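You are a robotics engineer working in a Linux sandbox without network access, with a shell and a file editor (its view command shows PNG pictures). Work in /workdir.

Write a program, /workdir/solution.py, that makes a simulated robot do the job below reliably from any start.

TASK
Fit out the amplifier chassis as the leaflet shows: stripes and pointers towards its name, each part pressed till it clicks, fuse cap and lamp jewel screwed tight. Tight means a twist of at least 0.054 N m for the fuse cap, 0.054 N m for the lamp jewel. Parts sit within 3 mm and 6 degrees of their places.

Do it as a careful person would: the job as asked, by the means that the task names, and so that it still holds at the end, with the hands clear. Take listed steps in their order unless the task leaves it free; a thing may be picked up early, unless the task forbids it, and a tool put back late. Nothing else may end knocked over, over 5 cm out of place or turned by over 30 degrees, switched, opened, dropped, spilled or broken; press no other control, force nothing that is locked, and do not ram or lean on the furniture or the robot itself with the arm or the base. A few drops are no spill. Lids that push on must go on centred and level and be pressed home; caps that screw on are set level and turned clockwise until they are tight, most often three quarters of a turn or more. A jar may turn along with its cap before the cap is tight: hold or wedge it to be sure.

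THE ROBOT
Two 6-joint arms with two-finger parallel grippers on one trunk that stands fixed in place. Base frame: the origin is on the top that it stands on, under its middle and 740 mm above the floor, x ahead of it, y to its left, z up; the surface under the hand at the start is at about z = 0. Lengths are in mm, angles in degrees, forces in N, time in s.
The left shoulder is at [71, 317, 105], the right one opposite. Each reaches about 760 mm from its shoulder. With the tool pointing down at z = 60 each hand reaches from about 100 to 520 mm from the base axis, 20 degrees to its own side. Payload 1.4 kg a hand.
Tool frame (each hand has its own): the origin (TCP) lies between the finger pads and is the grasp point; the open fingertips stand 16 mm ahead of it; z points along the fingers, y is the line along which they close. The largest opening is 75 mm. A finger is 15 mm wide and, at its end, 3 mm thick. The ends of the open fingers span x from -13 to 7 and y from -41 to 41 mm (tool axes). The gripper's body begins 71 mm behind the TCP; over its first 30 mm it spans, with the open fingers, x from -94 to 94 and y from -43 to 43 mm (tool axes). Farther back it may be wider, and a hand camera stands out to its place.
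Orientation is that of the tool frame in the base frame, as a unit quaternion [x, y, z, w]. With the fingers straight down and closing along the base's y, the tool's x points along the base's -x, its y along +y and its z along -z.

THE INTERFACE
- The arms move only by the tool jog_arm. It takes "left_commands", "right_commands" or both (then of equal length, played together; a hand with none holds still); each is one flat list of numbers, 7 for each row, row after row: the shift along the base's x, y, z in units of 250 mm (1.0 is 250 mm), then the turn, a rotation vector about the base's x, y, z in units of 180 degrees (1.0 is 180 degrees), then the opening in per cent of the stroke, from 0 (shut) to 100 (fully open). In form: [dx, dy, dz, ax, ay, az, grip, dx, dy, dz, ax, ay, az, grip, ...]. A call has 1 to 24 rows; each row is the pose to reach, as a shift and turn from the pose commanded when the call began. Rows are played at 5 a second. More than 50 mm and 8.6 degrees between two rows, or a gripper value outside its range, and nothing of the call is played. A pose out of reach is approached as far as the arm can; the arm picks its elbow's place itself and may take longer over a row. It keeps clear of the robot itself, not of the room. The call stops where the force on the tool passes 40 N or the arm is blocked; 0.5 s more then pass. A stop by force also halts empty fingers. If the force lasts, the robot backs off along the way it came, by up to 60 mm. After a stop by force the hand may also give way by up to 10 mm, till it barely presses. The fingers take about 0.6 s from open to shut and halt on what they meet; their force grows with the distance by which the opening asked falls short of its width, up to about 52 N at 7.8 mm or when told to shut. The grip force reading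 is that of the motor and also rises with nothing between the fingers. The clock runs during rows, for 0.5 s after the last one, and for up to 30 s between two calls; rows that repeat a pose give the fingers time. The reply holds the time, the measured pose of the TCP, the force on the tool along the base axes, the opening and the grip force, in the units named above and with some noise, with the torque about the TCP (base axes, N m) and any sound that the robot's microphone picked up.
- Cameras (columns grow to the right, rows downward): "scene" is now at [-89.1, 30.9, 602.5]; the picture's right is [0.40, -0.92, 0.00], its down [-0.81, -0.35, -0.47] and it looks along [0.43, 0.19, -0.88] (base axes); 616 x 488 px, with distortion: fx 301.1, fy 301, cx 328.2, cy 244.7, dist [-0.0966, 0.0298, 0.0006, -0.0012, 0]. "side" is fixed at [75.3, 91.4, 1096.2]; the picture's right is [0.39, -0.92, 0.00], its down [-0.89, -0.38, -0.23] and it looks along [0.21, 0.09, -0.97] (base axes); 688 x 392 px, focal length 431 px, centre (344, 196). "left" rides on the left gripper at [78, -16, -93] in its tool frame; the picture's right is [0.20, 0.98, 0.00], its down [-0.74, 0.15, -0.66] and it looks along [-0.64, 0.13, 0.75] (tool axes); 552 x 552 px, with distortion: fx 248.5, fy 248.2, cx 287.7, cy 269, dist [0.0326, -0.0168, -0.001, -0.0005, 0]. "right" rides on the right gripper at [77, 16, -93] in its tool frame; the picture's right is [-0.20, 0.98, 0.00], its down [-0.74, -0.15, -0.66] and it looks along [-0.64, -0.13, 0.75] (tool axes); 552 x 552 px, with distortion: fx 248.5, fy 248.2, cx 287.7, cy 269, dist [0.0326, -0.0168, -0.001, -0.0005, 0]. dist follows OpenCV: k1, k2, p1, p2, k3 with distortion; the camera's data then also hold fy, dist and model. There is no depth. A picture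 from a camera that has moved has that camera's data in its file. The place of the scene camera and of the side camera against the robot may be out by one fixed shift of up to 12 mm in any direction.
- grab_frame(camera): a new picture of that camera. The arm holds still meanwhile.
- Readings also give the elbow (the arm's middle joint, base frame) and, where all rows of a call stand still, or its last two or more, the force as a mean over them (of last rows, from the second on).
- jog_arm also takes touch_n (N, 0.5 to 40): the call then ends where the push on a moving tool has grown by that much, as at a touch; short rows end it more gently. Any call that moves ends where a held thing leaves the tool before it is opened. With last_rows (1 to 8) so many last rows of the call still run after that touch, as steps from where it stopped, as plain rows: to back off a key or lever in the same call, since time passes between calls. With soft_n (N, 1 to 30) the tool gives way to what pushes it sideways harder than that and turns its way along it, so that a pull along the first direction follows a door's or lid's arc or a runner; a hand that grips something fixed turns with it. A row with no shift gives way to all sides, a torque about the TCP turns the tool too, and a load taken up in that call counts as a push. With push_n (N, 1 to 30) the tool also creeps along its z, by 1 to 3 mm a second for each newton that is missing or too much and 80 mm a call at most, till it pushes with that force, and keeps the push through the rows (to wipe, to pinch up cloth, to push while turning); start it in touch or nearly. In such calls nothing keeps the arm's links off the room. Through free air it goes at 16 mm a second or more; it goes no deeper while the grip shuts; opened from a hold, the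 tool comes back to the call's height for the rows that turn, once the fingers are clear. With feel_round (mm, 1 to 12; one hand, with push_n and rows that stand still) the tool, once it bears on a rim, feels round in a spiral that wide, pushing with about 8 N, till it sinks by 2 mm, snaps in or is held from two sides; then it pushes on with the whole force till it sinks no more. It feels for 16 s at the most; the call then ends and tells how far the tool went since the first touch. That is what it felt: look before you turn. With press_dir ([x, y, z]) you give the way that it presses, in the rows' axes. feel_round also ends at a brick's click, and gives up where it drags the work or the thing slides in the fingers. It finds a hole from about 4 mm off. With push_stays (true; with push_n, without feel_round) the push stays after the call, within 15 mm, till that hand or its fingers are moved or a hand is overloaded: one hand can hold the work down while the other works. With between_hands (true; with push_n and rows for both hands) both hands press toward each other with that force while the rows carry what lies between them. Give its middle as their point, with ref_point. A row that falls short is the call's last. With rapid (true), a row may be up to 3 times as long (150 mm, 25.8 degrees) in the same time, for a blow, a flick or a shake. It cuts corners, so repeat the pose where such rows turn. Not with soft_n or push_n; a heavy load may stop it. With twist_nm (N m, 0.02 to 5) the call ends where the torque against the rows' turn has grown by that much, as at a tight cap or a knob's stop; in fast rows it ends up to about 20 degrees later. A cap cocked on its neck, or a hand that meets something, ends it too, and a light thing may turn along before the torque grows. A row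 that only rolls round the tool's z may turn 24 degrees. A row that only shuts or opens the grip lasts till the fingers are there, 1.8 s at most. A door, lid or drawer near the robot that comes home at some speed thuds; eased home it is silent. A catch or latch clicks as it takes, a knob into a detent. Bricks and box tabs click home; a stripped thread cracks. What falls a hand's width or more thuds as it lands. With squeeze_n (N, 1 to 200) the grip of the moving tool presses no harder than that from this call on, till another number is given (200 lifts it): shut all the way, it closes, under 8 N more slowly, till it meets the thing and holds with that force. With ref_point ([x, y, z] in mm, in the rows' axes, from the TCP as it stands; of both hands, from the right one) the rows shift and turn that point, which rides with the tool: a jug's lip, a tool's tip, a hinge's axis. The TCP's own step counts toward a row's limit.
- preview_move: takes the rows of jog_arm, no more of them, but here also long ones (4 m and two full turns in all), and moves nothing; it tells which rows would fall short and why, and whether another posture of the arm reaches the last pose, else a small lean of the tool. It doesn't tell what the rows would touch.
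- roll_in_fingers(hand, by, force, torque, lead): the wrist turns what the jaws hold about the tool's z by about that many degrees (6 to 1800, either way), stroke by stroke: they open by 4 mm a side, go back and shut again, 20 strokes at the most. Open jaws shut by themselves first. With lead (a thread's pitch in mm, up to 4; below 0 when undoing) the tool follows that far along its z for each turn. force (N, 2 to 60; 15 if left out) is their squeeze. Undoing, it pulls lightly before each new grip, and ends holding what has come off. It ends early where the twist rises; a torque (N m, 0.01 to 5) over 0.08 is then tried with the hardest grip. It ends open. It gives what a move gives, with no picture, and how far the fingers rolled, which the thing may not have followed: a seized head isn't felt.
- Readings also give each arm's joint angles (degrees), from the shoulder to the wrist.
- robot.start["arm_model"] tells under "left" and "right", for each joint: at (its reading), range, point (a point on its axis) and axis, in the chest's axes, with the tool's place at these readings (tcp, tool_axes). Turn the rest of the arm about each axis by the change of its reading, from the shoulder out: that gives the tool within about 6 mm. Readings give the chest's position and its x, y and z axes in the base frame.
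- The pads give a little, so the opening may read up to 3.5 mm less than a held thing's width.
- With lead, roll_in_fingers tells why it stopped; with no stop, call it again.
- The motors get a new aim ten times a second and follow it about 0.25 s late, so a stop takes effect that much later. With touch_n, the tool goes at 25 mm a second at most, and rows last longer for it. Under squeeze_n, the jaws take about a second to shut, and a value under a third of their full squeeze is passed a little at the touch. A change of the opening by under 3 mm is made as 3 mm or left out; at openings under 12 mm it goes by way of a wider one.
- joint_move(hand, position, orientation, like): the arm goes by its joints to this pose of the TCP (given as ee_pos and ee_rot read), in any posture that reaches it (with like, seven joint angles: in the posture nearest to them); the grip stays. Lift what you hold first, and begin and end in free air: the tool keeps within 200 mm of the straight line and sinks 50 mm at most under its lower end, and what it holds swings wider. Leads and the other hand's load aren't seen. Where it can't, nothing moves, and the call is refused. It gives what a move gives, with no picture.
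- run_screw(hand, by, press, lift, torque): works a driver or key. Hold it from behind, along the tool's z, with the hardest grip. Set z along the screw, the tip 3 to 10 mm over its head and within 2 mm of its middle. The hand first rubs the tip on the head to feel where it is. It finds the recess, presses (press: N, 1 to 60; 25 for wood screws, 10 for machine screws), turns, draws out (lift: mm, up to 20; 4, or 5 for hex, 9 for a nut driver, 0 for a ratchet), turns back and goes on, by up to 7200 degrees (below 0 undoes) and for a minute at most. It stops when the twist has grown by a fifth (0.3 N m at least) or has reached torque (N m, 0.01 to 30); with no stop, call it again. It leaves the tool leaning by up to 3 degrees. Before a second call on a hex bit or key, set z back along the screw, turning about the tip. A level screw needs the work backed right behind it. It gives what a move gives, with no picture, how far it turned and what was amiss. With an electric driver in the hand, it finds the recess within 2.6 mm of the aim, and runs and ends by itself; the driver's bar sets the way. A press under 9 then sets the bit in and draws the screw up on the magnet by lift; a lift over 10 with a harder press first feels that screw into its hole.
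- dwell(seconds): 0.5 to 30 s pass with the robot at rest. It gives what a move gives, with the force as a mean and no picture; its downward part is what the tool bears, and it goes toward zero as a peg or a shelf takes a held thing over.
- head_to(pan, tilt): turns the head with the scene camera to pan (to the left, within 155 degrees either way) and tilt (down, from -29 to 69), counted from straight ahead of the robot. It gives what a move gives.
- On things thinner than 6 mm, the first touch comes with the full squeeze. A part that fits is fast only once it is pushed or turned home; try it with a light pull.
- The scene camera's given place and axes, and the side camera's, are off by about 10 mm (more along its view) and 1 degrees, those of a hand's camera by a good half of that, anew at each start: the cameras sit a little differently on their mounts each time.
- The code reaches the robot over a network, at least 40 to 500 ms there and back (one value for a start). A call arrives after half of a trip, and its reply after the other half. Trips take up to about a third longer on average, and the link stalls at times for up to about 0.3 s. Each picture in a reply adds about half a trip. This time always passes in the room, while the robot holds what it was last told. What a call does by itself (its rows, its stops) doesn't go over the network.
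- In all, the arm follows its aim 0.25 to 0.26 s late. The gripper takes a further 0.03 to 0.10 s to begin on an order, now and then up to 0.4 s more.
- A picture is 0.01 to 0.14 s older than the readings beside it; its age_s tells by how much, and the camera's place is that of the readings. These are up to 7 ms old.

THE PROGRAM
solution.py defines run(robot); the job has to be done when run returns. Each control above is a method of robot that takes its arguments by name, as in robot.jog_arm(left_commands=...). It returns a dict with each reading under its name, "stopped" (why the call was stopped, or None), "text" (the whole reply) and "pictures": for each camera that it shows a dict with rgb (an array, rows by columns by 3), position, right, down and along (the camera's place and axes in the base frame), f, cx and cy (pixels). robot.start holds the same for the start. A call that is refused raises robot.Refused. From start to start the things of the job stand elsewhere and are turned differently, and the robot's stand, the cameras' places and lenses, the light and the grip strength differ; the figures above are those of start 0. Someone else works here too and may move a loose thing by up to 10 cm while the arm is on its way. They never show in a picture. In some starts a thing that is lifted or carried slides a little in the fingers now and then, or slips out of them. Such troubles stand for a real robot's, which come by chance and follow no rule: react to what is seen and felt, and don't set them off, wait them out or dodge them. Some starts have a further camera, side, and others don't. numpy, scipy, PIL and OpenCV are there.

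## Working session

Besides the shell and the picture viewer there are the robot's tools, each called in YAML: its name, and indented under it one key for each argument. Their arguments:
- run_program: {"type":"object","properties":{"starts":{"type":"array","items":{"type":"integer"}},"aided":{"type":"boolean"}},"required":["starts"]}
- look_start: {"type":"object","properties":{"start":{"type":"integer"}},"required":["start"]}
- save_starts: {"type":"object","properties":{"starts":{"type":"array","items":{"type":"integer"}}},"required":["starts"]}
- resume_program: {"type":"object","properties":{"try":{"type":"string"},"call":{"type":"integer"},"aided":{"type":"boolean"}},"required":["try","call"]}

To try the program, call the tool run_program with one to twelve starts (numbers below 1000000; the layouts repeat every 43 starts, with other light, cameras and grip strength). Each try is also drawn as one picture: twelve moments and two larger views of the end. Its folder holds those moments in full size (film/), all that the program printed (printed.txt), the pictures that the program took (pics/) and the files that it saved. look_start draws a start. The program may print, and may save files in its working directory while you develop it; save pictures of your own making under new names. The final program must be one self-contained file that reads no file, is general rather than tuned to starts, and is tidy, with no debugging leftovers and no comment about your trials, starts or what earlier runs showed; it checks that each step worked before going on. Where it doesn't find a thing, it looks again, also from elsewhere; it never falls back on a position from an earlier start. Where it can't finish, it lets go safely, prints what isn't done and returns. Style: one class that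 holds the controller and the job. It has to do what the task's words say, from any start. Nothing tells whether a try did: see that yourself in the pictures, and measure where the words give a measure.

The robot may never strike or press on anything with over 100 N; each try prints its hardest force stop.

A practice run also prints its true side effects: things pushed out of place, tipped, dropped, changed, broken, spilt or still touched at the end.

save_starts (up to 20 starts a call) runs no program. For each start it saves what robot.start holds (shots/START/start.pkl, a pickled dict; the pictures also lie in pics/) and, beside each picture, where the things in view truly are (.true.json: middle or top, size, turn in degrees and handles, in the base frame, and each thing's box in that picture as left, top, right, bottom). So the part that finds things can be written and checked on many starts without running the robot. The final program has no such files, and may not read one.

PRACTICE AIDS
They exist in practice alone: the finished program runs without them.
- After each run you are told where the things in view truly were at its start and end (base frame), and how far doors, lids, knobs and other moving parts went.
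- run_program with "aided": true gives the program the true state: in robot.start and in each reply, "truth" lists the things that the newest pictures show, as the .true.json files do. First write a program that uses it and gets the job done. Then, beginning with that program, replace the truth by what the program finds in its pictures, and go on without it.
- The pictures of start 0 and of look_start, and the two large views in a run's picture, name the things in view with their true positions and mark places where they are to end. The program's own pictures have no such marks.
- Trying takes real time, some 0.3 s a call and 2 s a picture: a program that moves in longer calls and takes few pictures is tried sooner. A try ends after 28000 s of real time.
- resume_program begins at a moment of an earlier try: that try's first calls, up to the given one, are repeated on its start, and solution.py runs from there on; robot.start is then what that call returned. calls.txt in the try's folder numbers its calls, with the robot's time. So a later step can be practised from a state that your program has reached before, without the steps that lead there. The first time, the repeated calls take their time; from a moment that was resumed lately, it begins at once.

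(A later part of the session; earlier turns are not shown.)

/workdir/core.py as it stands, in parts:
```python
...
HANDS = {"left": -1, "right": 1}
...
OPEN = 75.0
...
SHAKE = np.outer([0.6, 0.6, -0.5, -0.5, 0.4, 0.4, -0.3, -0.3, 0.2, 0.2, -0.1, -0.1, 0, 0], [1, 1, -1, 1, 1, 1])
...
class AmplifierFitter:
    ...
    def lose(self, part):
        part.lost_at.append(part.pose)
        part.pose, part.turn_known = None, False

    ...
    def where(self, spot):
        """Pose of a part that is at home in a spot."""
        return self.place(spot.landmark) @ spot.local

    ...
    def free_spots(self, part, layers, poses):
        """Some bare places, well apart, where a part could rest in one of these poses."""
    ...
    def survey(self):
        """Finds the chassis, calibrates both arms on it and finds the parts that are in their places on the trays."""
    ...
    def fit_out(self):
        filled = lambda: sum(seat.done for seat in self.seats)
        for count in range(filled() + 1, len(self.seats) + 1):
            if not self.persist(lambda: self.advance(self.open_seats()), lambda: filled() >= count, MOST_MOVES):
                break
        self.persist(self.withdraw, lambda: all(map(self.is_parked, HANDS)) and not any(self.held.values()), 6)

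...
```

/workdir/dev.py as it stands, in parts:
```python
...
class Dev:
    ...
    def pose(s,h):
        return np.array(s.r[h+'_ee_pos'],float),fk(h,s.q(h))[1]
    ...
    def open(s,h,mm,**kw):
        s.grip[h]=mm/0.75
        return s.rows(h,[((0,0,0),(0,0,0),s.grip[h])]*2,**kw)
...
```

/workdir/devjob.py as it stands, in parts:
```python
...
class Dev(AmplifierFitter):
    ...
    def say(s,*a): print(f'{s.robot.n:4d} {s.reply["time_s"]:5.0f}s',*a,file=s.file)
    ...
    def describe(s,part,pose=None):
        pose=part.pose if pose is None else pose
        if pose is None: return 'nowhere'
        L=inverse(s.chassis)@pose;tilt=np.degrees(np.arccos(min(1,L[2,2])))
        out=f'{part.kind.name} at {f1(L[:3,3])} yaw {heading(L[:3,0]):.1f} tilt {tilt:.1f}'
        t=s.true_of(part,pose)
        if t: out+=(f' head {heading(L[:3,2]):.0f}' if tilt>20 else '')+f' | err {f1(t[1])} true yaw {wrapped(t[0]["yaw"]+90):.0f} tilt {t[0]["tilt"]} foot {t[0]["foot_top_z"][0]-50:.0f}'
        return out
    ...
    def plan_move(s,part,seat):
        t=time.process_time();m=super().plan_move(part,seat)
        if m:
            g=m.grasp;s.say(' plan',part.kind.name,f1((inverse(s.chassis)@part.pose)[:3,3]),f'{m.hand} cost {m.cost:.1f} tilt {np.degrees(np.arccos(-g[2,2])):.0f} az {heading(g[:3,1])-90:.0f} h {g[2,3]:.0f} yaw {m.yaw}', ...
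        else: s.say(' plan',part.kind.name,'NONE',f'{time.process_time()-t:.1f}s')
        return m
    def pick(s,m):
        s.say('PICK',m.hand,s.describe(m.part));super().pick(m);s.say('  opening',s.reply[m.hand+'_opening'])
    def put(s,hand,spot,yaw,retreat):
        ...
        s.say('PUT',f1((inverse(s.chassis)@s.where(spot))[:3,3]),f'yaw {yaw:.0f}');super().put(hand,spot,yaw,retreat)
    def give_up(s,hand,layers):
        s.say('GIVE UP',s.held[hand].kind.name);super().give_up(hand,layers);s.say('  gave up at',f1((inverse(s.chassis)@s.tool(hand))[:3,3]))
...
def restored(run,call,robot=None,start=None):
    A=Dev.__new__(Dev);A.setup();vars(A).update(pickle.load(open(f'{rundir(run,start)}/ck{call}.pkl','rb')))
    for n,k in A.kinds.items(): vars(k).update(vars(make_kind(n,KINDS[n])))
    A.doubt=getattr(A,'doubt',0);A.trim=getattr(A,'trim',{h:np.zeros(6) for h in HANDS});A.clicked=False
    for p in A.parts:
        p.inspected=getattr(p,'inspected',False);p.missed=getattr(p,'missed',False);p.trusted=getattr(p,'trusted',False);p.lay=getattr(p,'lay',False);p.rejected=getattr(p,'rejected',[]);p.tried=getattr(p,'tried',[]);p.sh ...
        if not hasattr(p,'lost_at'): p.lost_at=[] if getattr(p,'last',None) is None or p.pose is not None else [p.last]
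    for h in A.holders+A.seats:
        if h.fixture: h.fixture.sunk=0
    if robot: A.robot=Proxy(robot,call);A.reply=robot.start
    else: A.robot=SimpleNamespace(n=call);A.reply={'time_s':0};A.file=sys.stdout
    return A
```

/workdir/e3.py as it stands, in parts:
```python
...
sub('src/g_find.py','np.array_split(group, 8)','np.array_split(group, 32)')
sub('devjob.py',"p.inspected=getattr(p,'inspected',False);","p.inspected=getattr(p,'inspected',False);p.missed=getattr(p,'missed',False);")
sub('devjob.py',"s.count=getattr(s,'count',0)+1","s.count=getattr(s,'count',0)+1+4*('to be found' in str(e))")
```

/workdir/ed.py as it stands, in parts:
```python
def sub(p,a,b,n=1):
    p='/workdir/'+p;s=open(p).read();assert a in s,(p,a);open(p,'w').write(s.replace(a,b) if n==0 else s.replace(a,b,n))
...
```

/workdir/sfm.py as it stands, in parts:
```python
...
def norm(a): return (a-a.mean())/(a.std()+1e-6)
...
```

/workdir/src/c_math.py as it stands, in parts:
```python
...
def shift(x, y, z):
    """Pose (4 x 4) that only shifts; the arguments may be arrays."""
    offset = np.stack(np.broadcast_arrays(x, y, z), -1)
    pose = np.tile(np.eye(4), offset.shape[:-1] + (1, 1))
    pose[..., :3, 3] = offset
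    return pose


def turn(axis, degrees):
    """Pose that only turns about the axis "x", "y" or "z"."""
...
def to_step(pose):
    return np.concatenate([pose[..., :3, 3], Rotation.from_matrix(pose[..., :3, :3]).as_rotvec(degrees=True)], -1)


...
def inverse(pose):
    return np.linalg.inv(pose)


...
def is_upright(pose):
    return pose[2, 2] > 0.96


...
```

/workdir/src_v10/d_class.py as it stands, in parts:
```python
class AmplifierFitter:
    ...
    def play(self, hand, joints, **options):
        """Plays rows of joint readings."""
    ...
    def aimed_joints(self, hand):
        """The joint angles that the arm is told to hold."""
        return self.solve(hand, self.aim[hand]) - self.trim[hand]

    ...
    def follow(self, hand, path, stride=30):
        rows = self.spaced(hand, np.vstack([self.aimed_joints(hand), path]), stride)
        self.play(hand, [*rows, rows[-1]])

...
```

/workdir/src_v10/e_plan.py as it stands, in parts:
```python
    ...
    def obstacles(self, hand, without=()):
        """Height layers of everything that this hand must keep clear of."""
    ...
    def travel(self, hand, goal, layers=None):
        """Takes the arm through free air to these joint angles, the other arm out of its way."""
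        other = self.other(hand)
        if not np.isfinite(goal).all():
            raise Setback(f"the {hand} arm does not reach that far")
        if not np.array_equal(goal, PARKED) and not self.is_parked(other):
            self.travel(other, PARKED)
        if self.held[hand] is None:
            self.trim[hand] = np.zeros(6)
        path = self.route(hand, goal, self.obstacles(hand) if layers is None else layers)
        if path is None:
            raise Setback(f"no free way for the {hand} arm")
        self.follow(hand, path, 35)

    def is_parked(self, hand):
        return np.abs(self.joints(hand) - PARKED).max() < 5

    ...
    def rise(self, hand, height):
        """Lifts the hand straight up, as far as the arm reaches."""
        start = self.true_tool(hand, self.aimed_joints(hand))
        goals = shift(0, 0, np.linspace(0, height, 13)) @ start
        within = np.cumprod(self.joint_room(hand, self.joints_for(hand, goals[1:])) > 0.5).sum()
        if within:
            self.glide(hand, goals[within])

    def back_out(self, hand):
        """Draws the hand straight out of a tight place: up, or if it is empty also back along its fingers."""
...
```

resume_program:
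  try: "069_start1000"
  call: 302
  aided: true

```text
start 1000: the program ran to its end; ended at 1435 s after 306 calls; force stops 0; side effects: none; picture: runs/071_start1000/film.png
truly, at the start (base frame, mm): filter capacitor middle [338.0, 678.0, 21.0], turned 90.0 degrees; filter capacitor middle [340.0, 480.0, 44.0], turned -80.0 degrees; rectifier valve middle [448.0, 573.0, 24.0], turned -159.0 degrees; power valve middle [416.0, 559.0, 51.0], turned -96.0 degrees; power valve middle [417.0, 480.0, 51.0], turned -95.0 degrees; preamp valve middle [263.0, 640.0, 38.0], turned -81.0 degrees; preamp valve middle [263.0, 560.0, 38.0], turned -102.0 degrees; preamp valve middle [263.0, 480.0, 38.0], turned -82.0 degrees; valve shield middle [417.0, 20.0, 37.0], turned -83.0 degrees; valve shield middle [417.0, -60.0, 37.0], turned -91.0 degrees; valve shield middle [417.0, -140.0, 37.0], turned -95.0 degrees; control knob middle [340.0, 20.0, 15.0], turned -95.0 degrees; control knob middle [340.0, -60.0, 15.0], turned -96.0 degrees; control knob middle [340.0, -140.0, 15.0], turned -91.0 degrees; fuse cap middle [263.0, -60.0, 18.0], turned -90.0 degrees; lamp jewel middle [263.0, -140.0, 15.0], turned -90.0 degrees
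truly, at the end (base frame, mm): filter capacitor middle [412.0, 281.0, 87.0], turned -90.0 degrees; filter capacitor middle [412.0, 219.0, 87.0], turned -90.0 degrees; rectifier valve middle [340.0, 358.0, 99.0], turned -89.0 degrees; power valve middle [340.0, 290.0, 94.0], turned -90.0 degrees; power valve middle [340.0, 222.0, 94.0], turned -89.0 degrees; preamp valve middle [266.0, 642.0, 38.0], turned -81.0 degrees; preamp valve middle [265.0, 562.0, 38.0], turned -101.0 degrees; preamp valve middle [265.0, 482.0, 38.0], turned -82.0 degrees; valve shield middle [417.0, 20.0, 37.0], turned -83.0 degrees; valve shield middle [417.0, -60.0, 37.0], turned -91.0 degrees; valve shield middle [417.0, -140.0, 37.0], turned -95.0 degrees; control knob middle [340.0, 20.0, 15.0], turned -95.0 degrees; control knob middle [340.0, -60.0, 15.0], turned -96.0 degrees; control knob middle [340.0, -140.0, 15.0], turned -91.0 degrees; fuse cap middle [263.0, -60.0, 18.0], turned -90.0 degrees; lamp jewel middle [263.0, -140.0, 15.0], turned -90.0 degrees
the left arm was stopped: stopped in row 11 (left hand): the arm was blocked (hand on something outside); the commanded pose is now the measured one
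a move of the left arm was refused: row 1 steps farther than a row can; nothing moved
the left hand is caught on something
the left hand is caught on something
the left hand is caught on something
done 5
```

```bash
cd /workdir; W=190 ./lg.sh '071_start1000$' | grep -v "gap\|  settle" | head -120; cat src/d_class.py
```

```text
 302 711s === seat 1 cap cpu 0 MB 110
 302 711s PUT [3.2 391.5 -43] yaw 0
 303 714s SETBACK the left arm was stopped: stopped in row 11 (left hand): the arm was blocked (hand on something outside); the commanded pose is now the md one
 303 714s === seat 1 cap cpu 0 MB 188
 304 716s PUT [2.7 231.5 -43] yaw 250
 309 733s settle [-2.1 8.2 -12.1] [0.8 -1 1.9] [0.8 0.2 0.4] q [-30.5 13.1 93 68.7 82.4 -69.9]
 310 733s held cap at [3.3 234.6 -16.9] yaw -110.2 tilt 0.3 | err [5.3 -2.6 -8.9] T -106 tilt 0 foot -8 sup 0.14 0.32 apart 17 SLID [-1.3 0.1 -10.4 0 0.2 0] marks 11
 310 733s holder 0.65 left
 312 741s lower [1.3 -0.2 4.5] F [0.2 -1 -1.3]
 313 744s lower [2.9 1 2.4] F [1.1 0.9 4.7]
 314 746s felt -8.9
 318 757s settle [0.9 0.5 1] [-0.9 0.1 0.1] [1 -0.5 0.6] q [-30.4 13.2 96.8 64.8 82.1 -69.7]
 319 757s held cap at [3.6 231.4 -34.5] yaw -110.2 | err [5.5 -2.6 -8.5] T -106 tilt 0 foot -26 sup 0.42 0.39 apart 4.3 marks 9
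 319 757s holder 0.62 left
 321 765s lower [1.4 1.7 10.6] F [-0.9 -0.7 8.1]
 325 772s held cap at [1.4 233.3 -35.3] yaw -110 | err [5.4 -2.7 -9.3] T -105 tilt 0 foot -27 sup 0.41 0.39 apart 4.1 marks 9
 325 772s holder 0.52 left
 327 779s lower [2.6 -1.8 -0.5] F [0.3 -0.7 2.1]
 332 785s m True 0.54 0.59 cap at [1.1 232.5 -43.2] yaw -125.1 | err [1.1 -0.5 -0.2] T -106 tilt 0 foot -43 marks 11
 336 791s m True 0.76 0.52 cap at [1 232.5 -43] yaw -105.8 | err [1 -0.5 0] T -106 tilt 0 foot -43 known marks 5
 336 791s plan cap [1 232.5 -43] left cost 10.1 tilt 10 az 30 h 64 yaw 0 final 0.2s
 336 791s PICK left cap at [1 232.5 -43] yaw -105.8 | err [1 -0.5 0] T -106 tilt 0 foot -43
 341 804s m True 0.46 0.58 cap at [1 232.4 -43] yaw -105.8 | err [1 -0.6 0] T -106 tilt 0 foot -43 known marks 8
 345 814s m True 0.47 0.53 cap at [1.1 232.6 -43.1] yaw -105.8 | err [1.1 -0.5 -0.1] T -106 tilt 0 foot -43 known marks 6
 349 822s m True 0.50 0.53 cap at [1.1 232.6 -43] yaw -105.7 | err [1.1 -0.5 0] T -106 tilt 0 foot -43 known marks 7
 352 828s opening 31.8
 352 828s PUT [72 31 0] yaw 0
 355 837s SETBACK a move of the left arm was refused: row 1 steps farther than a row can; nothing moved
 355 837s === seat 1 cap cpu 7 MB 197
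 355 837s PUT [2 232.3 -43] yaw 340
 359 851s settle [6 3 3.1] [1 0.2 -0.7] [0.7 0.4 -0.3] q [-32 12.7 93.5 62.2 88 -21.6]
 360 851s held cap at [2.9 232.9 -17.2] yaw -20.3 tilt 0.6 | err [1.5 -0.1 -1.2] T -18 tilt 2 foot -17 sup 0.27 0.44 apart 15.9 SLID [0.6 0.4 -9.8 0.3 -0.6 0] marks 2
 360 851s holder 0.74 left
 362 859s lower [2.6 1.9 9.6] F [0.8 0.2 5]
 363 861s felt -1.7
 366 866s held cap at [2.1 231.6 -28.5] yaw -20.5 | err [1.2 0.6 -1.5] T -18 tilt 1 foot -28 sup 0.48 0.44 apart 0.2 marks 2
 366 866s holder 0.67 left
 368 873s lower [3.1 0.8 -0.6] F [1 1.1 3.4]
 373 879s m True 0.34 0.53 cap at [2.8 232.3 -43.1] yaw -20 | err [-1.2 0.3 -0.1] T -18 tilt 0 foot -43 marks 2
 377 885s m True 0.68 0.55 cap at [2.8 232.3 -43] yaw -17.7 | err [-1.2 0.3 0] T -18 tilt 0 foot -43 known marks 3
 377 885s plan cap [2.8 232.3 -43] left cost 7.5 tilt 20 az 10 h 63 yaw 0 final 0.2s
 377 885s PICK left cap at [2.8 232.3 -43] yaw -17.7 | err [-1.2 0.3 0] T -18 tilt 0 foot -43
 382 897s m True 0.42 0.64 cap at [2.5 232.3 -43] yaw -17.9 | err [-1.5 0.3 0] T -18 tilt 0 foot -43 known marks 5
 386 910s settle [1.2 1.2 -0.4] [1.2 0.8 0.3] [-1 0.6 -0.7] q [-35.1 7.1 109.2 46.5 78.2 -40.5]
 387 910s m True 0.38 0.58 cap at [2.5 232.3 -43] yaw -18.1 | err [-1.5 0.3 0] T -18 tilt 0 foot -43 known marks 0
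 391 922s settle [-1.1 -0.7 0.3] [0.7 -0.7 1.5] [-0.1 0 -0.2] q [-35 7.5 108.6 47 78.1 -40.2]
 392 922s m True 0.33 0.56 cap at [2.5 232.2 -43] yaw -18.2 | err [-1.4 0.3 0] T -18 tilt 0 foot -43 known marks 0
 395 928s opening 31.5
 395 928s PUT [72 31 0] yaw 0
 399 939s held cap at [71 31 37.7] yaw 0.6 | err [-0.9 0.1 -0.3] T 1 tilt 0 foot 37 sup 1.01 0.96 apart 1.7 marks 6
 403 949s held cap at [72.2 30.7 17.6] yaw 0.1 tilt 0.2 | err [-0.7 -0.3 0.6] T 0 tilt 0 foot 17 sup 0.98 0.94 apart 1.6 marks 4
 405 955s lower [3.6 -1.2 12.1] F [-0.9 0.2 4]
 409 961s held cap at [72.4 31.6 17.8] yaw 0.2 tilt 0.2 | err [-0.7 -0.3 -0.2] T 0 tilt 0 foot 17 sup 0.98 0.94 apart 1.6 marks 4
 411 967s lower [2.1 0.3 12.3] F [1.1 0.2 5.2]
 416 980s settle [1.4 0.2 -0.4] [0.5 0 1.7] [-0.6 0.2 -0.2] q [3.9 7.5 95.4 55.8 95.6 14.4]
 417 980s held cap at [72.8 31.8 17.2] yaw 0.3 | err [-1.1 -0.3 0.2] T 0 tilt 0 foot 17 sup 0.97 0.93 apart 1.6 marks 4
 419 986s lower [1.8 -0.3 10.3] F [-1.4 1.6 1.9]
 423 994s ! heard: snap
 424 997s lean [0.6 0.7] 
 424 997s press True [0.3 0.6 0.2]
 426 1001s === seat 2 power cpu 16 MB 203
 430 1006s m True 0.52 0.39 power at [79 232.3 -43] yaw -4.5 | err [0 0.3 0] T -5 tilt 0 foot -43 known marks 0
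 430 1006s plan power [79 232.3 -43] left cost 5.6 tilt 10 az 20 h 70 yaw 0 final 0.2s
 430 1006s plan power [77.2 311.2 -43] left cost 7.3 tilt 10 az 10 h 56 yaw 0 final 0.2s
 430 1006s PICK left power at [79 232.3 -43] yaw -4.5 | err [0 0.3 0] T -5 tilt 0 foot -43
 436 1023s settle [-1 7.8 -10.1] [-3.4 -1.2 -2.1] [-0.1 0 2.9] [-0.5 7.3 -11.7] q [-27.5 21.7 79.9 61.5 89.6 -12.2]
 437 1023s m True 0.51 0.38 power at [79 232.3 -43.1] yaw -4.7 | err [0 0.2 -0.1] T -5 tilt 0 foot -43 known marks 0
 442 1038s settle [-1.7 7.4 -11.8] [-2.2 -1 0.5] [-0.7 -0.6 0.4] [-0.6 6.9 -12.7] q [-27.3 24.5 88.2 50.4 89.6 -12]
 443 1038s m True 0.42 0.41 power at [79 233.1 -43] yaw -5 | err [-0.1 -0.8 0] T -6 tilt 0 foot -43 known marks 0
 447 1050s settle [-0.6 7.1 -11.3] [-3.3 -0.8 2.1] [-0.7 -0.4 -0.8] q [-26.7 28.5 79.2 60.5 89.4 -10.5]
 448 1050s m True 0.62 0.40 power at [79.2 233 -43.1] yaw -4.9 | err [0.1 -1 -0.1] T -6 tilt 0 foot -43 known marks 0
 451 1055s opening 28.2
 451 1055s PUT [0 -28 0] yaw 0
 455 1066s held power at [0.4 -28.3 37.9] yaw -0.5 tilt 0.2 | err [0.2 -0.3 -0.1] T -1 tilt 0 foot 37 sup 0.69 0.64 apart 0.6 marks 14
 459 1076s held power at [0.4 -29.3 18.1] yaw -0.2 tilt 0.2 | err [0.3 -0.2 0.1] T 0 tilt 0 foot 18 sup 0.70 0.65 apart 0.6 marks 13
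 461 1082s lower [0.5 -0.1 8.7] F [1.2 -0.3 4.6]
 465 1090s ! heard: snap
 466 1092s lean [0 -0.3] 
 466 1092s press True [-0.4 -0.3 -0.4]
 468 1096s === seat 3 power cpu 20 MB 203
 468 1096s plan power [77.2 311.3 -43] left cost 6.5 tilt 10 az 10 h 70 yaw 0 final 0.2s
 468 1096s PICK left power at [77.2 311.3 -43] yaw -6.1 tilt 0.2 | err [-1.9 0.3 0] T -6 tilt 0 foot -43
 474 1112s settle [-1.9 6.8 -11.9] [-4.2 -1.7 1] [0 -1.7 -1.3] [-1.4 6.9 -13.2] q [-37.3 32.7 63.6 68.6 84.3 -33]
 475 1112s m True 0.39 0.39 power at [79 312.1 -43.1] yaw -6 | err [-0.1 1 -0.1] T -6 tilt 0 foot -43 known marks 0
 480 1126s settle [-2 7.3 -12.5] [-4.2 -2.4 0.9] [-0.5 -1 -0.4] [-2.2 7.2 -12.5] q [-36.7 34.8 72.2 57.9 84.5 -32.3]
 480 1126s SETBACK the left hand is caught on something
 480 1126s === seat 3 power cpu 21 MB 203
 481 1129s plan power [79 312.1 -43.1] left cost 7.8 tilt 10 az -10 h 70 yaw 0 final 0.2s
 481 1129s PICK left power at [79 312.1 -43.1] yaw -6 | err [-0.1 1 -0.1] T -6 tilt 0 foot -43
 487 1144s settle [-0.6 7.5 -8.6] [-2.5 -1.5 -2] [-2.4 -1.3 -2.6] [-1.6 7 -11.6] q [-37.7 34.8 59.6 73.7 80.3 -53]
 487 1144s SETBACK the left hand is caught on something
 487 1144s === seat 3 power cpu 21 MB 203
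 487 1144s plan power [79 312.1 -43.1] left cost 8.2 tilt 10 az 20 h 56 yaw 0 final 0.2s
 487 1144s PICK left power at [79 312.1 -43.1] yaw -6 | err [-0.1 1 -0.1] T -6 tilt 0 foot -43
 493 1160s settle [-0.9 7.5 -11.2] [-5.1 -2.9 -1] [-2.4 -2.8 -0.7] [-1.8 6.8 -12.4] q [-37.1 31.4 65.6 66.3 86.9 -23]
 493 1160s SETBACK the left hand is caught on something
 493 1160s === seat 3 power cpu 22 MB 203
 493 1160s plan power [79 312.1 -43.1] left cost 9.5 tilt 20 az -10 h 69 yaw 0 final 0.2s
 493 1160s PICK left power at [79 312.1 -43.1] yaw -6 | err [-0.1 1 -0.1] T -6 tilt 0 foot -43
 499 1176s settle [-1.1 8.2 -12.8] [-3 -2.4 4.1] [-0.6 0 -2.2] [-1.5 6.7 -10.9] q [-42.2 27.4 71.6 64.5 71.2 -55.8]
 500 1176s m True 0.34 0.39 power at [79.2 313.3 -43.1] yaw -5.9 | err [0.2 -0.7 -0.1] T -6 tilt 0 foot -43 known marks 0
 504 1189s settle [-1.2 7.7 -9.8] [-2 -1.4 2.3] [-0.4 -0.2 0.2] q [-38 32.7 72.4 60.7 75.6 -51.8]
 505 1189s m True 0.43 0.40 power at [79.1 313.5 -43.2] yaw -5.7 | err [0.1 -0.5 -0.2] T -6 tilt 0 foot -43 known marks 0
 508 1195s opening 28.2
 508 1195s PUT [0 40 0] yaw 0
 512 1209s settle [-6.3 7.3 8.2] [1.4 -0.3 -0.3] [0.4 -0.9 0.8] q [1.7 -8.4 104.9 61.6 87.8 -7.2]
 513 1209s held power at [0.5 40.3 38.5] yaw 0.5 tilt 0.4 | err [0.2 -0.7 -0.5] T 0 tilt 0 foot 38 sup 0.76 0.70 apart 1 marks 8
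 517 1218s held power at [-0.5 39.5 18.1] yaw -0.3 tilt 0.2 | err [0.7 -0.6 0.1] T -1 tilt 0 foot 18 sup 0.81 0.73 apart 1.1 marks 8
 519 1224s lower [1.2 -0.8 9.2] F [-1.4 -0.1 4.3]
 523 1232s ! heard: snap
 524 1235s lean [0.3 -0.6] 
 524 1235s press True [0 -1.1 -0.2]
 526 1239s === seat 4 rect cpu 25 MB 203
 526 1239s plan rect [89.1 370.5 -30.1] left cost 27 tilt 60 az -170 h 89 yaw 310 via [79.1 232.7 -43] 0.4s
 526 1239s PICK left rect at [89.1 370.5 -30.1] yaw -67 tilt 85.9 head -67 | err [-2.9 0.5 -0.6] T -70 tilt 86 foot -57
 531 1256s settle [-0.4 8 -9.5] [-1.5 -0.8 0.8] [0.7 -0.2 1.7] q [-23.9 31.3 75.7 60.5 117.3 90.4]
 532 1256s m True 0.41 0.39 rect at [91.4 371 -27.4] yaw -66.4 tilt 87.3 head -66 | err [-0.1 1.1 0.9] T -70 tilt 86 foot -57 marks 0
 535 1262s m True 0.34 0.48 rect at [90.8 371.5 -31.1] yaw -66.3 tilt 85 head -66 | err [-0.6 1.8 -0.9] T -70 tilt 86 foot -57 marks 0
 539 1274s settle [1.6 1.1 0.2] [-0.9 -0.1 -1.7] [-0.1 0.8 2.2] q [-27.2 35.2 79.6 51.5 116.3 87.8]
 540 1274s m True 0.35 0.41 rect at [89.3 371.8 -28.2] yaw -65.1 tilt 87.7 head -65 | err [-1.4 2.3 -0.3] T -70 tilt 86 foot -57 marks 0

class AmplifierFitter:
    """The controller of both arms and the job that they do."""

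    def __init__(self, robot):
        self.robot = robot
        self.reply = robot.start
        self.base, self.limits, self.mount = {}, {}, {}
        for hand in HANDS:
            model = robot.start["arm_model"][hand]
            self.base[hand] = np.add(robot.start["chest position"], [*model["point"][0][:2], model["point"][1][2]])
            self.limits[hand] = np.delete(model["range"], 2, 0).T
        self.read = {hand: self.read_pose(hand) for hand in HANDS}
        self.aim = dict(self.read)
        self.trim = {hand: np.zeros(6) for hand in HANDS}
        self.opening = dict.fromkeys(HANDS, OPEN)
        self.held = dict.fromkeys(HANDS)
        self.mark_pictures = [mark_picture(name, width, height) for name, _, width, height in MARKS]
        self.kinds = {name: make_kind(name, facts) for name, facts in KINDS.items()}
        self.rng = np.random.default_rng(0)
        self.clicked, self.doubt = False, 0.0
        self.forget()

    def forget(self):
        """Clears all that the cameras have told."""
        self.calibration = {hand: CALIBRATION_MEAN.copy() for hand in HANDS}
        self.greys = {hand: [] for hand in HANDS}
        self.finger_fix, self.fixes, self.landmark, self.places = {}, [], {}, []
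        self.parts, self.seats, self.holders, self.unseen = [], [], [], []
        self.surveyed = False

    def place(self, name):
        """Pose of the chassis or of the tray on a hand's side."""
        return self.places[self.landmark[name]]

    @property
    def chassis(self):
        return self.place("chassis")

    # ------------------------------------------------------------ kinematics

    def links(self, hand, joints):
        """Frames of shoulder, elbow, wrist pitch, wrist yaw and tool for joint angles (... x 6)."""
        side = HANDS[hand]
        q = np.moveaxis(joints, -1, 0)
        shoulder = shift(*self.base[hand]) @ turn("z", side * q[0]) @ shift(20, 0, 0) @ turn("y", q[1])
        elbow = shoulder @ shift(0, 0, 264) @ turn("y", q[2])
        pitch = elbow @ shift(-60, 0, 245) @ turn("y", q[3])
        yaw = pitch @ shift(0, 0, 74) @ turn("x", side * (q[4] - 90))
        return shoulder, elbow, pitch, yaw, yaw @ turn("z", side * q[5]) @ shift(*TCP_OFFSET)

    def solve(self, hand, tool):
        """Joint angles at which an ideal arm has this tool pose; NaN where it is too far away."""
        side = HANDS[hand]
        wrist = tool[..., :3, 3] - tool[..., :3, :3] @ TCP_OFFSET - self.base[hand]
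        swing = heading(wrist)
        local = turn("z", -swing) @ tool
        pitch = np.arctan2(local[..., 0, 2], local[..., 2, 2]) % (2 * np.pi)
        out = np.hypot(wrist[..., 0], wrist[..., 1]) - 20 - 74 * np.sin(pitch)
        up = wrist[..., 2] - 74 * np.cos(pitch)
        forearm = np.hypot(60, 245)
        cosine = (out ** 2 + up ** 2 - 264 ** 2 - forearm ** 2) / (2 * 264 * forearm)
        bend = np.arccos(np.where(np.abs(cosine) < 1, cosine, np.nan))
        shoulder = np.arctan2(out, up) - np.arctan2(forearm * np.sin(bend), 264 + forearm * cosine)
        elbow = bend + np.arctan2(60, 245)
        yaw = np.pi / 2 - side * np.arcsin(np.clip(local[..., 1, 2], -1, 1))
        roll = side * np.arctan2(local[..., 1, 0], local[..., 1, 1])
        return np.degrees(np.stack([side * np.radians(swing), shoulder, elbow, pitch - shoulder - elbow, yaw, roll], -1))

    def levers(self, hand, joints, point):
        """The torque (N m) in each joint for each newton that acts downward on a point of the tool."""
        shoulder, elbow, pitch, yaw, tool = self.links(hand, joints)
        point = (tool[..., :3, :3] * np.asarray(point)[..., None, :]).sum(-1) + tool[..., :3, 3]
        torques = [(np.cross(point - frame[..., :3, 3], [0, 0, -1e-3]) * frame[..., :3, axis]).sum(-1)
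                   for frame, axis in ((shoulder, 1), (elbow, 1), (pitch, 1), (yaw, 0), (yaw, 2))]
        return np.stack([0 * torques[0], *torques], -1) * [1, 1, 1, 1, HANDS[hand], HANDS[hand]]

    def strain(self, hand, joints, pushing):
        """Which share of the allowed lead a push takes that aims at other joint angles than the arm has."""
        gap = inverse(self.links(hand, joints)[-1]) @ self.links(hand, pushing)[-1]
        angle = np.degrees(np.arccos(np.clip((np.trace(gap, axis1=-2, axis2=-1) - 2) / 2, -1, 1)))
        return np.maximum(np.linalg.norm(gap[..., :3, 3], axis=-1) / MOST_LEAD[0], angle / MOST_LEAD[1])

    def joint_errors(self, hand, joints, calibration):
        """By how much the joints truly stand beyond what they read."""
        return calibration[:6] + self.levers(hand, joints, (-44, 0, -86)) * [0, *calibration[12:16], 0]

    def true_tool(self, hand, joints, calibration=None):
        calibration = self.calibration[hand] if calibration is None else calibration
        tool = self.links(hand, joints + self.joint_errors(hand, joints, calibration))[-1]
        return self.base_step(hand, calibration) @ tool

    def base_step(self, hand, calibration):
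        lean = turn("x", calibration[19]) @ turn("y", calibration[20])
        pivot = self.base[hand] + [300, 0, 0]
        return shift(*pivot + calibration[16:19]) @ lean @ shift(*-pivot)

    def joints_for(self, hand, tool):
        """Joint readings at which the tool truly has this pose."""
        ideal = self.solve(hand, inverse(self.base_step(hand, self.calibration[hand])) @ tool)
        joints = ideal - self.calibration[hand][:6]
        for _ in range(2):
            joints = ideal - self.joint_errors(hand, joints, self.calibration[hand])
        return joints

    def joint_range(self, hand):
        """The readings between which the joints may be told to stand and truly can."""
        offsets = self.calibration[hand][:6]
        return self.limits[hand] - [offsets.clip(None, 0), offsets.clip(0)]

    def joint_room(self, hand, joints):
        """Degrees to the nearest end of a joint; a nearly straight elbow counts as one."""
        low, high = self.joint_range(hand)
        room = np.minimum(np.minimum(joints - low, high - joints).min(-1), (joints[..., 2] - 30) / 2)
        return np.nan_to_num(room, nan=-99.0)

    def joints(self, hand):
        return self.solve(hand, self.read[hand])

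    def tool(self, hand):
        return self.true_tool(hand, self.joints(hand))

    def camera_mount(self, hand, calibration=None):
        calibration = self.calibration[hand] if calibration is None else calibration
        return inverse(to_pose(calibration[6:12])) @ self.mount[hand]

    # ------------------------------------------------------------ moving

    def read_pose(self, hand):
        pose = self.links(hand, np.delete(self.reply[hand + "_joint angles"], 2))[-1]
        pose[:3, 3] = self.reply[hand + "_ee_pos"]
        return pose

    def take_reply(self, reply):
        self.reply = reply
        self.read = {hand: self.read_pose(hand) for hand in HANDS}
        for sound in re.findall("snap|click|pop", "".join(re.findall("heard:.*", reply["text"]))):
            if sound == "pop" and not (self.clicked and any(self.held.values())):
                self.unseat()
            self.clicked = sound != "pop"
        return reply

    def play(self, hand, joints, **options):
        """Plays rows of joint readings."""
        poses = self.links(hand, np.array(joints) + self.trim[hand])[-1]
        if not np.isfinite(poses).all():
            raise Setback(f"the {hand} arm does not reach that far")
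        for first in range(0, len(poses), 24):
            rows, aim = poses[first:first + 24], self.aim[hand]
            turns = Rotation.from_matrix(rows[:, :3, :3] @ aim[:3, :3].T).as_rotvec() / np.pi
            grip = np.full((len(rows), 1), 100 * self.opening[hand] / OPEN)
            commands = np.hstack([(rows[:, :3, 3] - aim[:3, 3]) / 250, turns, grip]).ravel().tolist()
            try:
                reply = self.take_reply(self.robot.jog_arm(**{hand + "_commands": commands}, **options))
            except self.robot.Refused as refusal:
                raise Setback(f"a move of the {hand} arm was refused: {refusal}") from None
            self.aim[hand] = rows[-1]
            short = re.search(r"out of reach.*?row (\d+)(.*short by ([\d.]+) mm)?", reply["text"])
            if reply["stopped"]:
                self.aim[hand] = self.read[hand]
                raise Setback(f"the {hand} arm was stopped: {reply['stopped']}")
            if short:
                before, wanted = [aim, *rows][int(short[1]) - 1:int(short[1]) + 1]
                step = to_step(inverse(before) @ wanted)
                reached = 1 - float(short[3] or 0) / (np.linalg.norm(step[:3]) + 1e-6)
                self.aim[hand] = before @ to_pose(step * max(reached, 0))
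                raise Setback(f"the {hand} arm fell short: {short[0]}")

    def aimed_joints(self, hand):
        """The joint angles that the arm is told to hold."""
        return self.solve(hand, self.aim[hand]) - self.trim[hand]

    def spaced(self, hand, path, stride):
        """Rows along a path of joint angles that are at most a stride (mm) and 7 degrees apart and ease in and out."""
        fine = np.concatenate([np.linspace(a, b, 40, endpoint=False) for a, b in zip(path, path[1:])] + [path[-1:]])
        poses = self.links(hand, fine)[-1]
        steps = to_step(inverse(poses[:-1]) @ poses[1:])
        cost = np.maximum(np.linalg.norm(steps[:, :3], axis=1) / stride, np.linalg.norm(steps[:, 3:], axis=1) / 7)
        cost = np.concatenate([[0], np.cumsum(cost + 1e-9)])
        ease = np.minimum(1, np.minimum(np.arange(1, 200), 3) / 3)
        count = int(np.ceil(cost[-1])) + 2
        pace = np.minimum(ease[:count], ease[:count][::-1]) if count < 200 else np.ones(count)
        marks = np.cumsum(pace) / pace.sum() * cost[-1]
        return np.stack([np.interp(marks, cost, column) for column in fine.T], 1)

    def straight(self, hand, start, goal):
        """Joint readings along the straight line between two true tool poses."""
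        step = to_step(inverse(start) @ goal)
        return self.joints_for(hand, start @ to_pose(np.linspace(0, 1, 7)[:, None] * step))

    def follow(self, hand, path, stride=30):
        rows = self.spaced(hand, np.vstack([self.aimed_joints(hand), path]), stride)
        self.play(hand, [*rows, rows[-1]])

    def glide(self, hand, goal, stride=15):
        """Moves the tool straight to a true pose."""
        start = self.true_tool(hand, self.aimed_joints(hand))
        path = self.straight(hand, start, goal)[1:]
        if not np.isfinite(path).all():
            raise Setback(f"the {hand} arm does not reach that far")
        self.follow(hand, path, stride)

    def settle(self, hand, tolerance=0.9):
        """Shakes off the joints' friction and makes up for a load, so that the free tool stands where it should."""
        joints, trim, gaps = self.aimed_joints(hand), self.trim[hand], []
        for _ in range(3):
            self.play(hand, joints + SHAKE)
            gaps.append((self.read[hand] - self.links(hand, joints)[-1])[:3, 3] * [1, 1, 0.5])
            if np.linalg.norm(gaps[-1]) < tolerance:
                return
            self.trim[hand] = self.trim[hand] + (joints - self.joints(hand)) * (1 if np.linalg.norm(gaps[-1]) > 3 else 0.6)
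        stuck = np.linalg.norm(np.mean(gaps[1:], 0))
        if stuck > 1.3:
            self.trim[hand] = trim
            self.follow(hand, [joints])
        if stuck > 2.8:
            raise Setback(f"the {hand} hand is caught on something")

    def set_opening(self, hand, opening, **options):
        self.opening[hand] = float(np.clip(opening, 0, OPEN))
        self.play(hand, [self.aimed_joints(hand)] * 3, **options)
        return self.reply[hand + "_opening"]
```

```bash
cd /workdir; for d in runs/0[3-6]*; do [ -f $d/log.txt ] || continue; if grep -q "was stopped\|fell short" $d/log.txt; then echo "== $d"; grep -n "was stopped\|fell short\|  settle" $d/log.txt | awk '/stopped|fell short/{c=0; print substr($0,1,170); next} c<3 && NR>1 {if (seen) {print substr($0,1,110)}; c++} {if (c!="" ) seen=1}' | awk '/stopped|fell/{f=1} f' | head -12; fi; done 2>/dev/null | tail -90; sed -n '300,306p' runs/071_start1000/calls.txt | cut -c1-200
```

```text
== runs/033_start10
126: 252   598s SETBACK the left arm was stopped: stopped in row 6 (left hand): the held thing left the tool; the commanded pose is now the measured one
133: 275   649s   settle [0.3 -1.2 -1.7] [-0.3 1.0 0.9] [0.1 0.9 0.5] q [-82.3 18.6 97.6 50.5 50.7 -78.3]
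140: 284   669s   settle [0.5 -1.5 -1.2] [0.4 0.8 0.6] [-0.5 -1.0 -0.2] q [-75.6 22.4 101.2 39.7 54.9 -71.2]
145: 297   701s   settle [-1.3 -0.8 -1.6] [-0.8 -0.7 -2.3] [0.0 0.4 -0.6] q [-56.9 23.6 99.6 48.3 41.0 93.9]
== runs/033_start16
51: 102   268s SETBACK the left arm was stopped: stopped in row 4 (left hand): the held thing left the tool; the commanded pose is now the measured one
93: 179   469s   settle [1.0 -0.9 0.6] [-0.8 -0.3 1.1] [1.5 0.2 0.8] q [-75.3 22.5 95.5 46.3 52.1 -62.9]
96: 188   493s   settle [0.1 -0.8 -2.0] [-0.1 0.9 0.1] [1.7 -0.2 0.3] q [-70.8 26.8 99.4 33.9 52.7 -56.9]
== runs/035_start15
278: 481  1137s SETBACK the right arm fell short: out of reach, approached as far as the arm can: row 1 (row 1: joint 4 at its end (1 is at the shoulder); short by 3.0 mm
293: 515  1220s   settle [0.3 -1.3 -2.6] [2.5 1.8 0.5] [1.2 2.9 -1.4] [0.6 1.4 -2.4] q [62.3 36.1 45.4 83.6 85
297: 519  1235s   settle [1.5 -0.1 1.3] [-0.5 -1.1 -0.2] [0.6 -0.5 -0.6] q [67.4 -23.9 135.4 62.5 77.9 -79.3]
310: 538  1276s   settle [-0.0 -0.6 -1.5] [1.5 -0.5 -0.6] [1.0 0.3 -1.0] q [63.4 -24.8 128.2 68.3 78.5 -62.9]
== runs/035_start18
388: 833  1970s SETBACK the left arm fell short: out of reach, approached as far as the arm can: row 11 (row 11: joint 6 at its end (1 is at the shoulder); short by 3.0 m
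391: 838  1988s   settle [-2.1 -2.0 -1.0] [-1.2 -0.2 0.7] [-0.4 -0.4 -0.3] q [-27.0 9.7 111.7 58.0 88.3 -62.7]
== runs/035_start32
416: 930  2104s SETBACK the right arm fell short: out of reach, approached as far as the arm can: row 3 (row 3: joint 6 at its end (1 is at the shoulder); short by 1.0 mm
419: 936  2123s   settle [1.7 -1.0 -0.0] [0.8 -0.3 0.1] [0.1 -0.1 -0.4] q [63.4 -8.9 130.8 55.4 92.2 -27.2]
428: 953  2160s   settle [1.8 -0.3 -1.1] [0.9 -0.3 -1.2] [0.5 0.1 -0.4] q [-13.8 13.6 107.9 62.9 85.4 54.4]
433: 964  2185s   settle [-0.4 -0.9 1.1] [-0.4 -0.9 -1.2] [-0.2 -0.2 0.9] q [41.7 8.8 100.3 66.3 82.4 104.9]
== runs/037_start15
373: 823  1976s SETBACK the right arm fell short: out of reach, approached as far as the arm can: row 4 (row 4: joint 6 at its end (1 is at the shoulder); short by 6.0 mm
376: 827  1990s   settle [3.6 -3.2 0.3] [-0.6 1.0 -1.2] [0.2 -0.3 0.3] q [-14.6 -15.7 136.5 57.3 79.3 81.8]
389: 853  2044s   settle [-3.0 -2.8 2.0] [-1.0 0.6 -0.9] [0.6 -0.1 -0.1] q [41.6 3.8 105.0 63.1 79.0 116.8]
404: 871  2088s   settle [1.8 -1.6 -2.7] [0.8 -1.0 0.4] [-0.6 -0.6 0.1] q [-7.7 8.1 111.3 56.7 88.9 31.1]
== runs/038_start10
109: 207   490s SETBACK the left arm was stopped: stopped in row 5 (left hand): the held thing left the tool; the commanded pose is now the measured one
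116: 229   541s   settle [-1.4 0.4 -1.1] [-0.7 -0.6 1.1] [1.1 -0.2 0.4] q [-27.6 31.4 83.8 62.3 112.4 -86.4]
121: 241   571s   settle [-0.3 -0.3 -2.0] [-1.2 -0.9 -1.9] [0.2 0.6 -0.2] q [-64.9 -3.7 128.3 15.8 25.4 -53.6]
159: 314   733s   settle [-0.2 -1.3 -3.6] [0.2 -1.1 -1.7] [-0.0 1.1 3.6] q [-64.4 53.1 44.1 69.5 98.8 -67.3]
== runs/038_start11
444: 943  2470s SETBACK the left arm fell short: out of reach, approached as far as the arm can: row 3 (row 3: joint 6 at its end (1 is at the shoulder); short by 3.0 mm
447: 948  2491s   settle [0.1 1.3 -0.6] [-0.5 0.8 -2.2] [-0.6 -0.2 -0.4] q [47.4 22.7 95.9 58.6 79.8 95.4]
454: 965  2532s   settle [-6.4 -1.1 -1.3] [0.2 -0.7 1.6] [0.3 0.3 -0.7] q [63.9 26.6 87.1 63.6 90.0 -74.9]
== runs/045_start88
7: 462  1231s SETBACK the left arm fell short: out of reach, approached as far as the arm can: row 7 (row 7: joint 4 at its end (1 is at the shoulder); short by 5.0 mm
52: 546  1467s   settle [0.9 0.4 -0.3] [-0.4 0.7 -1.1] [-0.2 -0.9 -0.5] q [64.6 32.3 78.3 73.1 90.4 -90.2]
57: 557  1490s SETBACK the left arm fell short: out of reach, approached as far as the arm can: row 7 (row 7: joint 4 at its end (1 is at the shoulder); short by 8.0 mm
73: 594  1587s   settle [-0.6 1.0 -0.9] [1.0 -0.8 0.0] [0.8 0.1 0.3] q [41.5 8.7 108.9 65.8 111.0 -83.0]
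81: 613  1635s   settle [-0.5 1.0 -0.1] [0.9 0.4 -0.9] [0.6 -0.4 -0.5] q [29.0 17.3 87.0 79.5 90.5 -35.6]
126: 798  2124s   settle [-0.5 0.3 -1.4] [0.7 -0.7 0.3] [-0.1 0.1 -0.3] q [61.3 19.8 108.8 69.4 140.5 -67.5]
== runs/046_start97
89: 184   411s SETBACK the left arm was stopped: stopped in row 7 (left hand): the held thing left the tool; the commanded pose is now the measured one
183: 363   794s   settle [0.8 -0.2 1.3] [0.4 0.6 -1.6] [0.0 -1.4 0.0] q [-22.8 32.3 76.4 59.5 97.8 -86.7]
266: 497  1074s   settle [1.2 -0.9 0.0] [-1.0 0.8 -0.1] [-0.3 0.1 -0.6] q [-61.4 25.3 89.9 55.6 73.0 -69.6]
== runs/053_start118
104: 192   452s SETBACK the left arm was stopped: stopped in row 4 (left hand): the force on the tool passed its limit at 40 N (the readings are from after the stop); the
108: 197   469s   settle [-1.2 0.1 -2.0] [-0.9 -1.0 -0.8] [-1.0 0.4 -0.2] q [-18.4 0.5 107.3 59.7 78.7 -38.7]
124: 226   539s   settle [-1.1 -0.8 -1.5] [-1.1 -0.3 -1.6] [-0.9 -0.2 -1.3] q [49.4 31.9 59.8 74.3 99.6 26.1]
140: 248   592s   settle [0.8 -0.1 -1.2] [-1.2 -0.1 0.5] [-0.3 -0.4 0.2] q [-2.2 14.5 99.9 51.1 81.1 -29.1]
== runs/053_start120
194: 391   981s SETBACK the left arm was stopped: stopped in row 6 (left hand): the held thing left the tool; the commanded pose is now the measured one
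207: 431  1092s   settle [-0.6 0.3 -4.4] [-0.9 -0.0 0.6] [-0.1 0.8 -0.6] q [-52.1 33.4 85.4 71.0 39.3 75.9]
245: 504  1263s   settle [-0.1 0.9 0.8] [0.2 -1.3 -0.0] [-0.1 -0.3 -0.8] q [-53.8 10.6 97.4 61.8 80.8 -41.9]
250: 517  1296s   settle [-1.0 0.1 -0.5] [-0.9 0.1 -0.4] [0.8 0.6 0.2] q [5.5 -15.1 117.3 66.3 91.7 27.8]
== runs/068_start1000
35:  79   204s SETBACK the left arm was stopped: stopped in row 6 (left hand): the held thing left the tool; the commanded pose is now the measured one
69: 163   394s   settle [0.1 -0.9 -0.7] [-0.2 1.3 1.5] [0.2 -0.8 -0.6] q [-33.5 13.0 91.7 75.7 101.5 104.6]
76: 181   434s   settle [0.6 -0.5 -2.0] [-0.7 1.4 -2.0] [-0.4 -0.4 0.9] q [13.1 18.3 80.9 69.1 93.1 13.8]
92: 201   481s   settle [-0.3 -0.1 4.6] [-0.5 0.0 4.6] [-0.2 0.5 4.4] [-0.5 0.0 4.6] q [-36.7 63.0 39.6 76.0 1
217: 444  1080s SETBACK the left arm was stopped: stopped in row 8 (left hand): the held thing left the tool; the commanded pose is now the measured one
== runs/068_start1091
34:  76   194s SETBACK the left arm was stopped: stopped in row 5 (left hand): the held thing left the tool; the commanded pose is now the measured one
123: 224   539s   settle [-1.7 0.1 -1.3] [0.0 1.0 0.1] [0.4 -0.2 0.8] q [12.1 -5.5 106.6 72.5 95.2 35.5]
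139: 245   587s   settle [-1.5 0.8 2.7] [-1.2 0.1 2.4] [-1.8 -0.3 -0.2] [-2.1 -0.1 0.1] q [-33.1 56.9 43.9 77.
== runs/069_start1000
57: 302   709s SETBACK the left arm was stopped: stopped in row 9 (left hand): the held thing left the tool; the commanded pose is now the measured one
300 704.5 s jog_arm
301 705.8 s jog_arm
302 710.8 s jog_arm
303 713.9 s jog_arm
304 715.7 s jog_arm
305 721.3 s jog_arm
306 722.7 s jog_arm
```

```bash
cd /workdir; cat > e5.py <<'EOF'
from ed import *
sub('src/d_class.py','''        self.opening = dict.fromkeys(HANDS, OPEN)
''','''        self.adrift = dict.fromkeys(HANDS, False)
        self.opening = dict.fromkeys(HANDS, OPEN)
''')
sub('src/d_class.py','''            if reply["stopped"]:
''','''            self.adrift[hand] |= bool(reply["stopped"] or short)
            if reply["stopped"]:
''')
sub('src/d_class.py','''            self.trim[hand] = self.trim[hand] + (joints - self.joints(hand)) * (1 if np.linalg.norm(gaps[-1]) > 3 else 0.6)
''','''            share = 1 if np.linalg.norm(gaps[-1]) > 3 else 0.6
            self.trim[hand] = self.trim[hand] + share * (joints - self.joints(hand)).clip(-2.5, 2.5)
''')
sub('src/d_class.py','''    def set_opening(self''','''    def find_aim(self, hand):
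        """After a stop the robot may aim elsewhere than it was told; where the tool rests in free air shows that."""
        joints = self.aimed_joints(hand)
        self.play(hand, joints + SHAKE)
        gap = to_step(inverse(self.aim[hand]) @ self.read[hand])
        self.adrift[hand] = np.linalg.norm(gap[:3]) > 4.5 or np.linalg.norm(gap[3:]) > 2
        if self.adrift[hand]:
            self.aim[hand], self.trim[hand] = self.read[hand], np.zeros(6)
            self.follow(hand, [joints])

    def set_opening(self''')
sub('src/e_plan.py','''        self.follow(hand, path, 35)
''','''        self.follow(hand, path, 35)
        if self.adrift[hand]:
            self.find_aim(hand)
''')
sub('devjob.py','''    def give_up(s''','''    def find_aim(s,hand):
        super().find_aim(hand);s.say('  FIND AIM',s.adrift[hand])
    def headstand(s):
        s.survey()
        p=next(p for p in s.parts if p.kind.flat_top and not is_upright(p.pose))
        spots=s.free_spots(p,s.obstacles('left',[p]),[p.kind.flip]*2)[::2]
        m=min(filter(None,[s.plan_move(p,x) for x in spots[:4]]),key=lambda m:m.cost+1000*(s.where(m.spot)[2,2]>-0.9))
        s.pick(m);s.put(m.hand,m.spot,m.yaw,m.retreat);s.say('HEADSTAND',s.describe(p))
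        p.pose=shift(-30,-40,80)@p.pose@p.kind.flip;s.lose(p);s.back_out('left');s.rise('left',40)
        s.aim['left']=shift(3,-8,10)@s.aim['left']@turn('x',2);s.adrift['left']=True
        s.fit_out()
    def give_up(s''')
sub('devjob.py','''    A.doubt=getattr''','''    A.adrift=getattr(A,'adrift',dict.fromkeys(HANDS,False));A.doubt=getattr''')
EOF
python3 e5.py; python3 build.py; python3 - <<'EOF'
import re,glob,numpy as np
g=[]
for f in glob.glob('/workdir/runs/06*/log.txt'):
    for l in open(f):
        if '  settle' in l:
            v=re.findall(r'\[([^\]]*)\]',l)[0];g.append(np.linalg.norm(list(map(float,v.split()))))
print(len(g),np.percentile(g,[50,90,97,100]))
EOF
./full.sh "A.most=12;A.stop_after=1;A.work=A.headstand"; cat solution.py
```

```text
123 [1.82756669 3.57034427 5.1198348  5.24309069]
import sys; sys.path.insert(0,'/workdir')
from devjob import *
def run(robot):
    A=Dev(robot)
    A.most=12;A.stop_after=1;A.work=A.headstand
    A.go(A.work)
```

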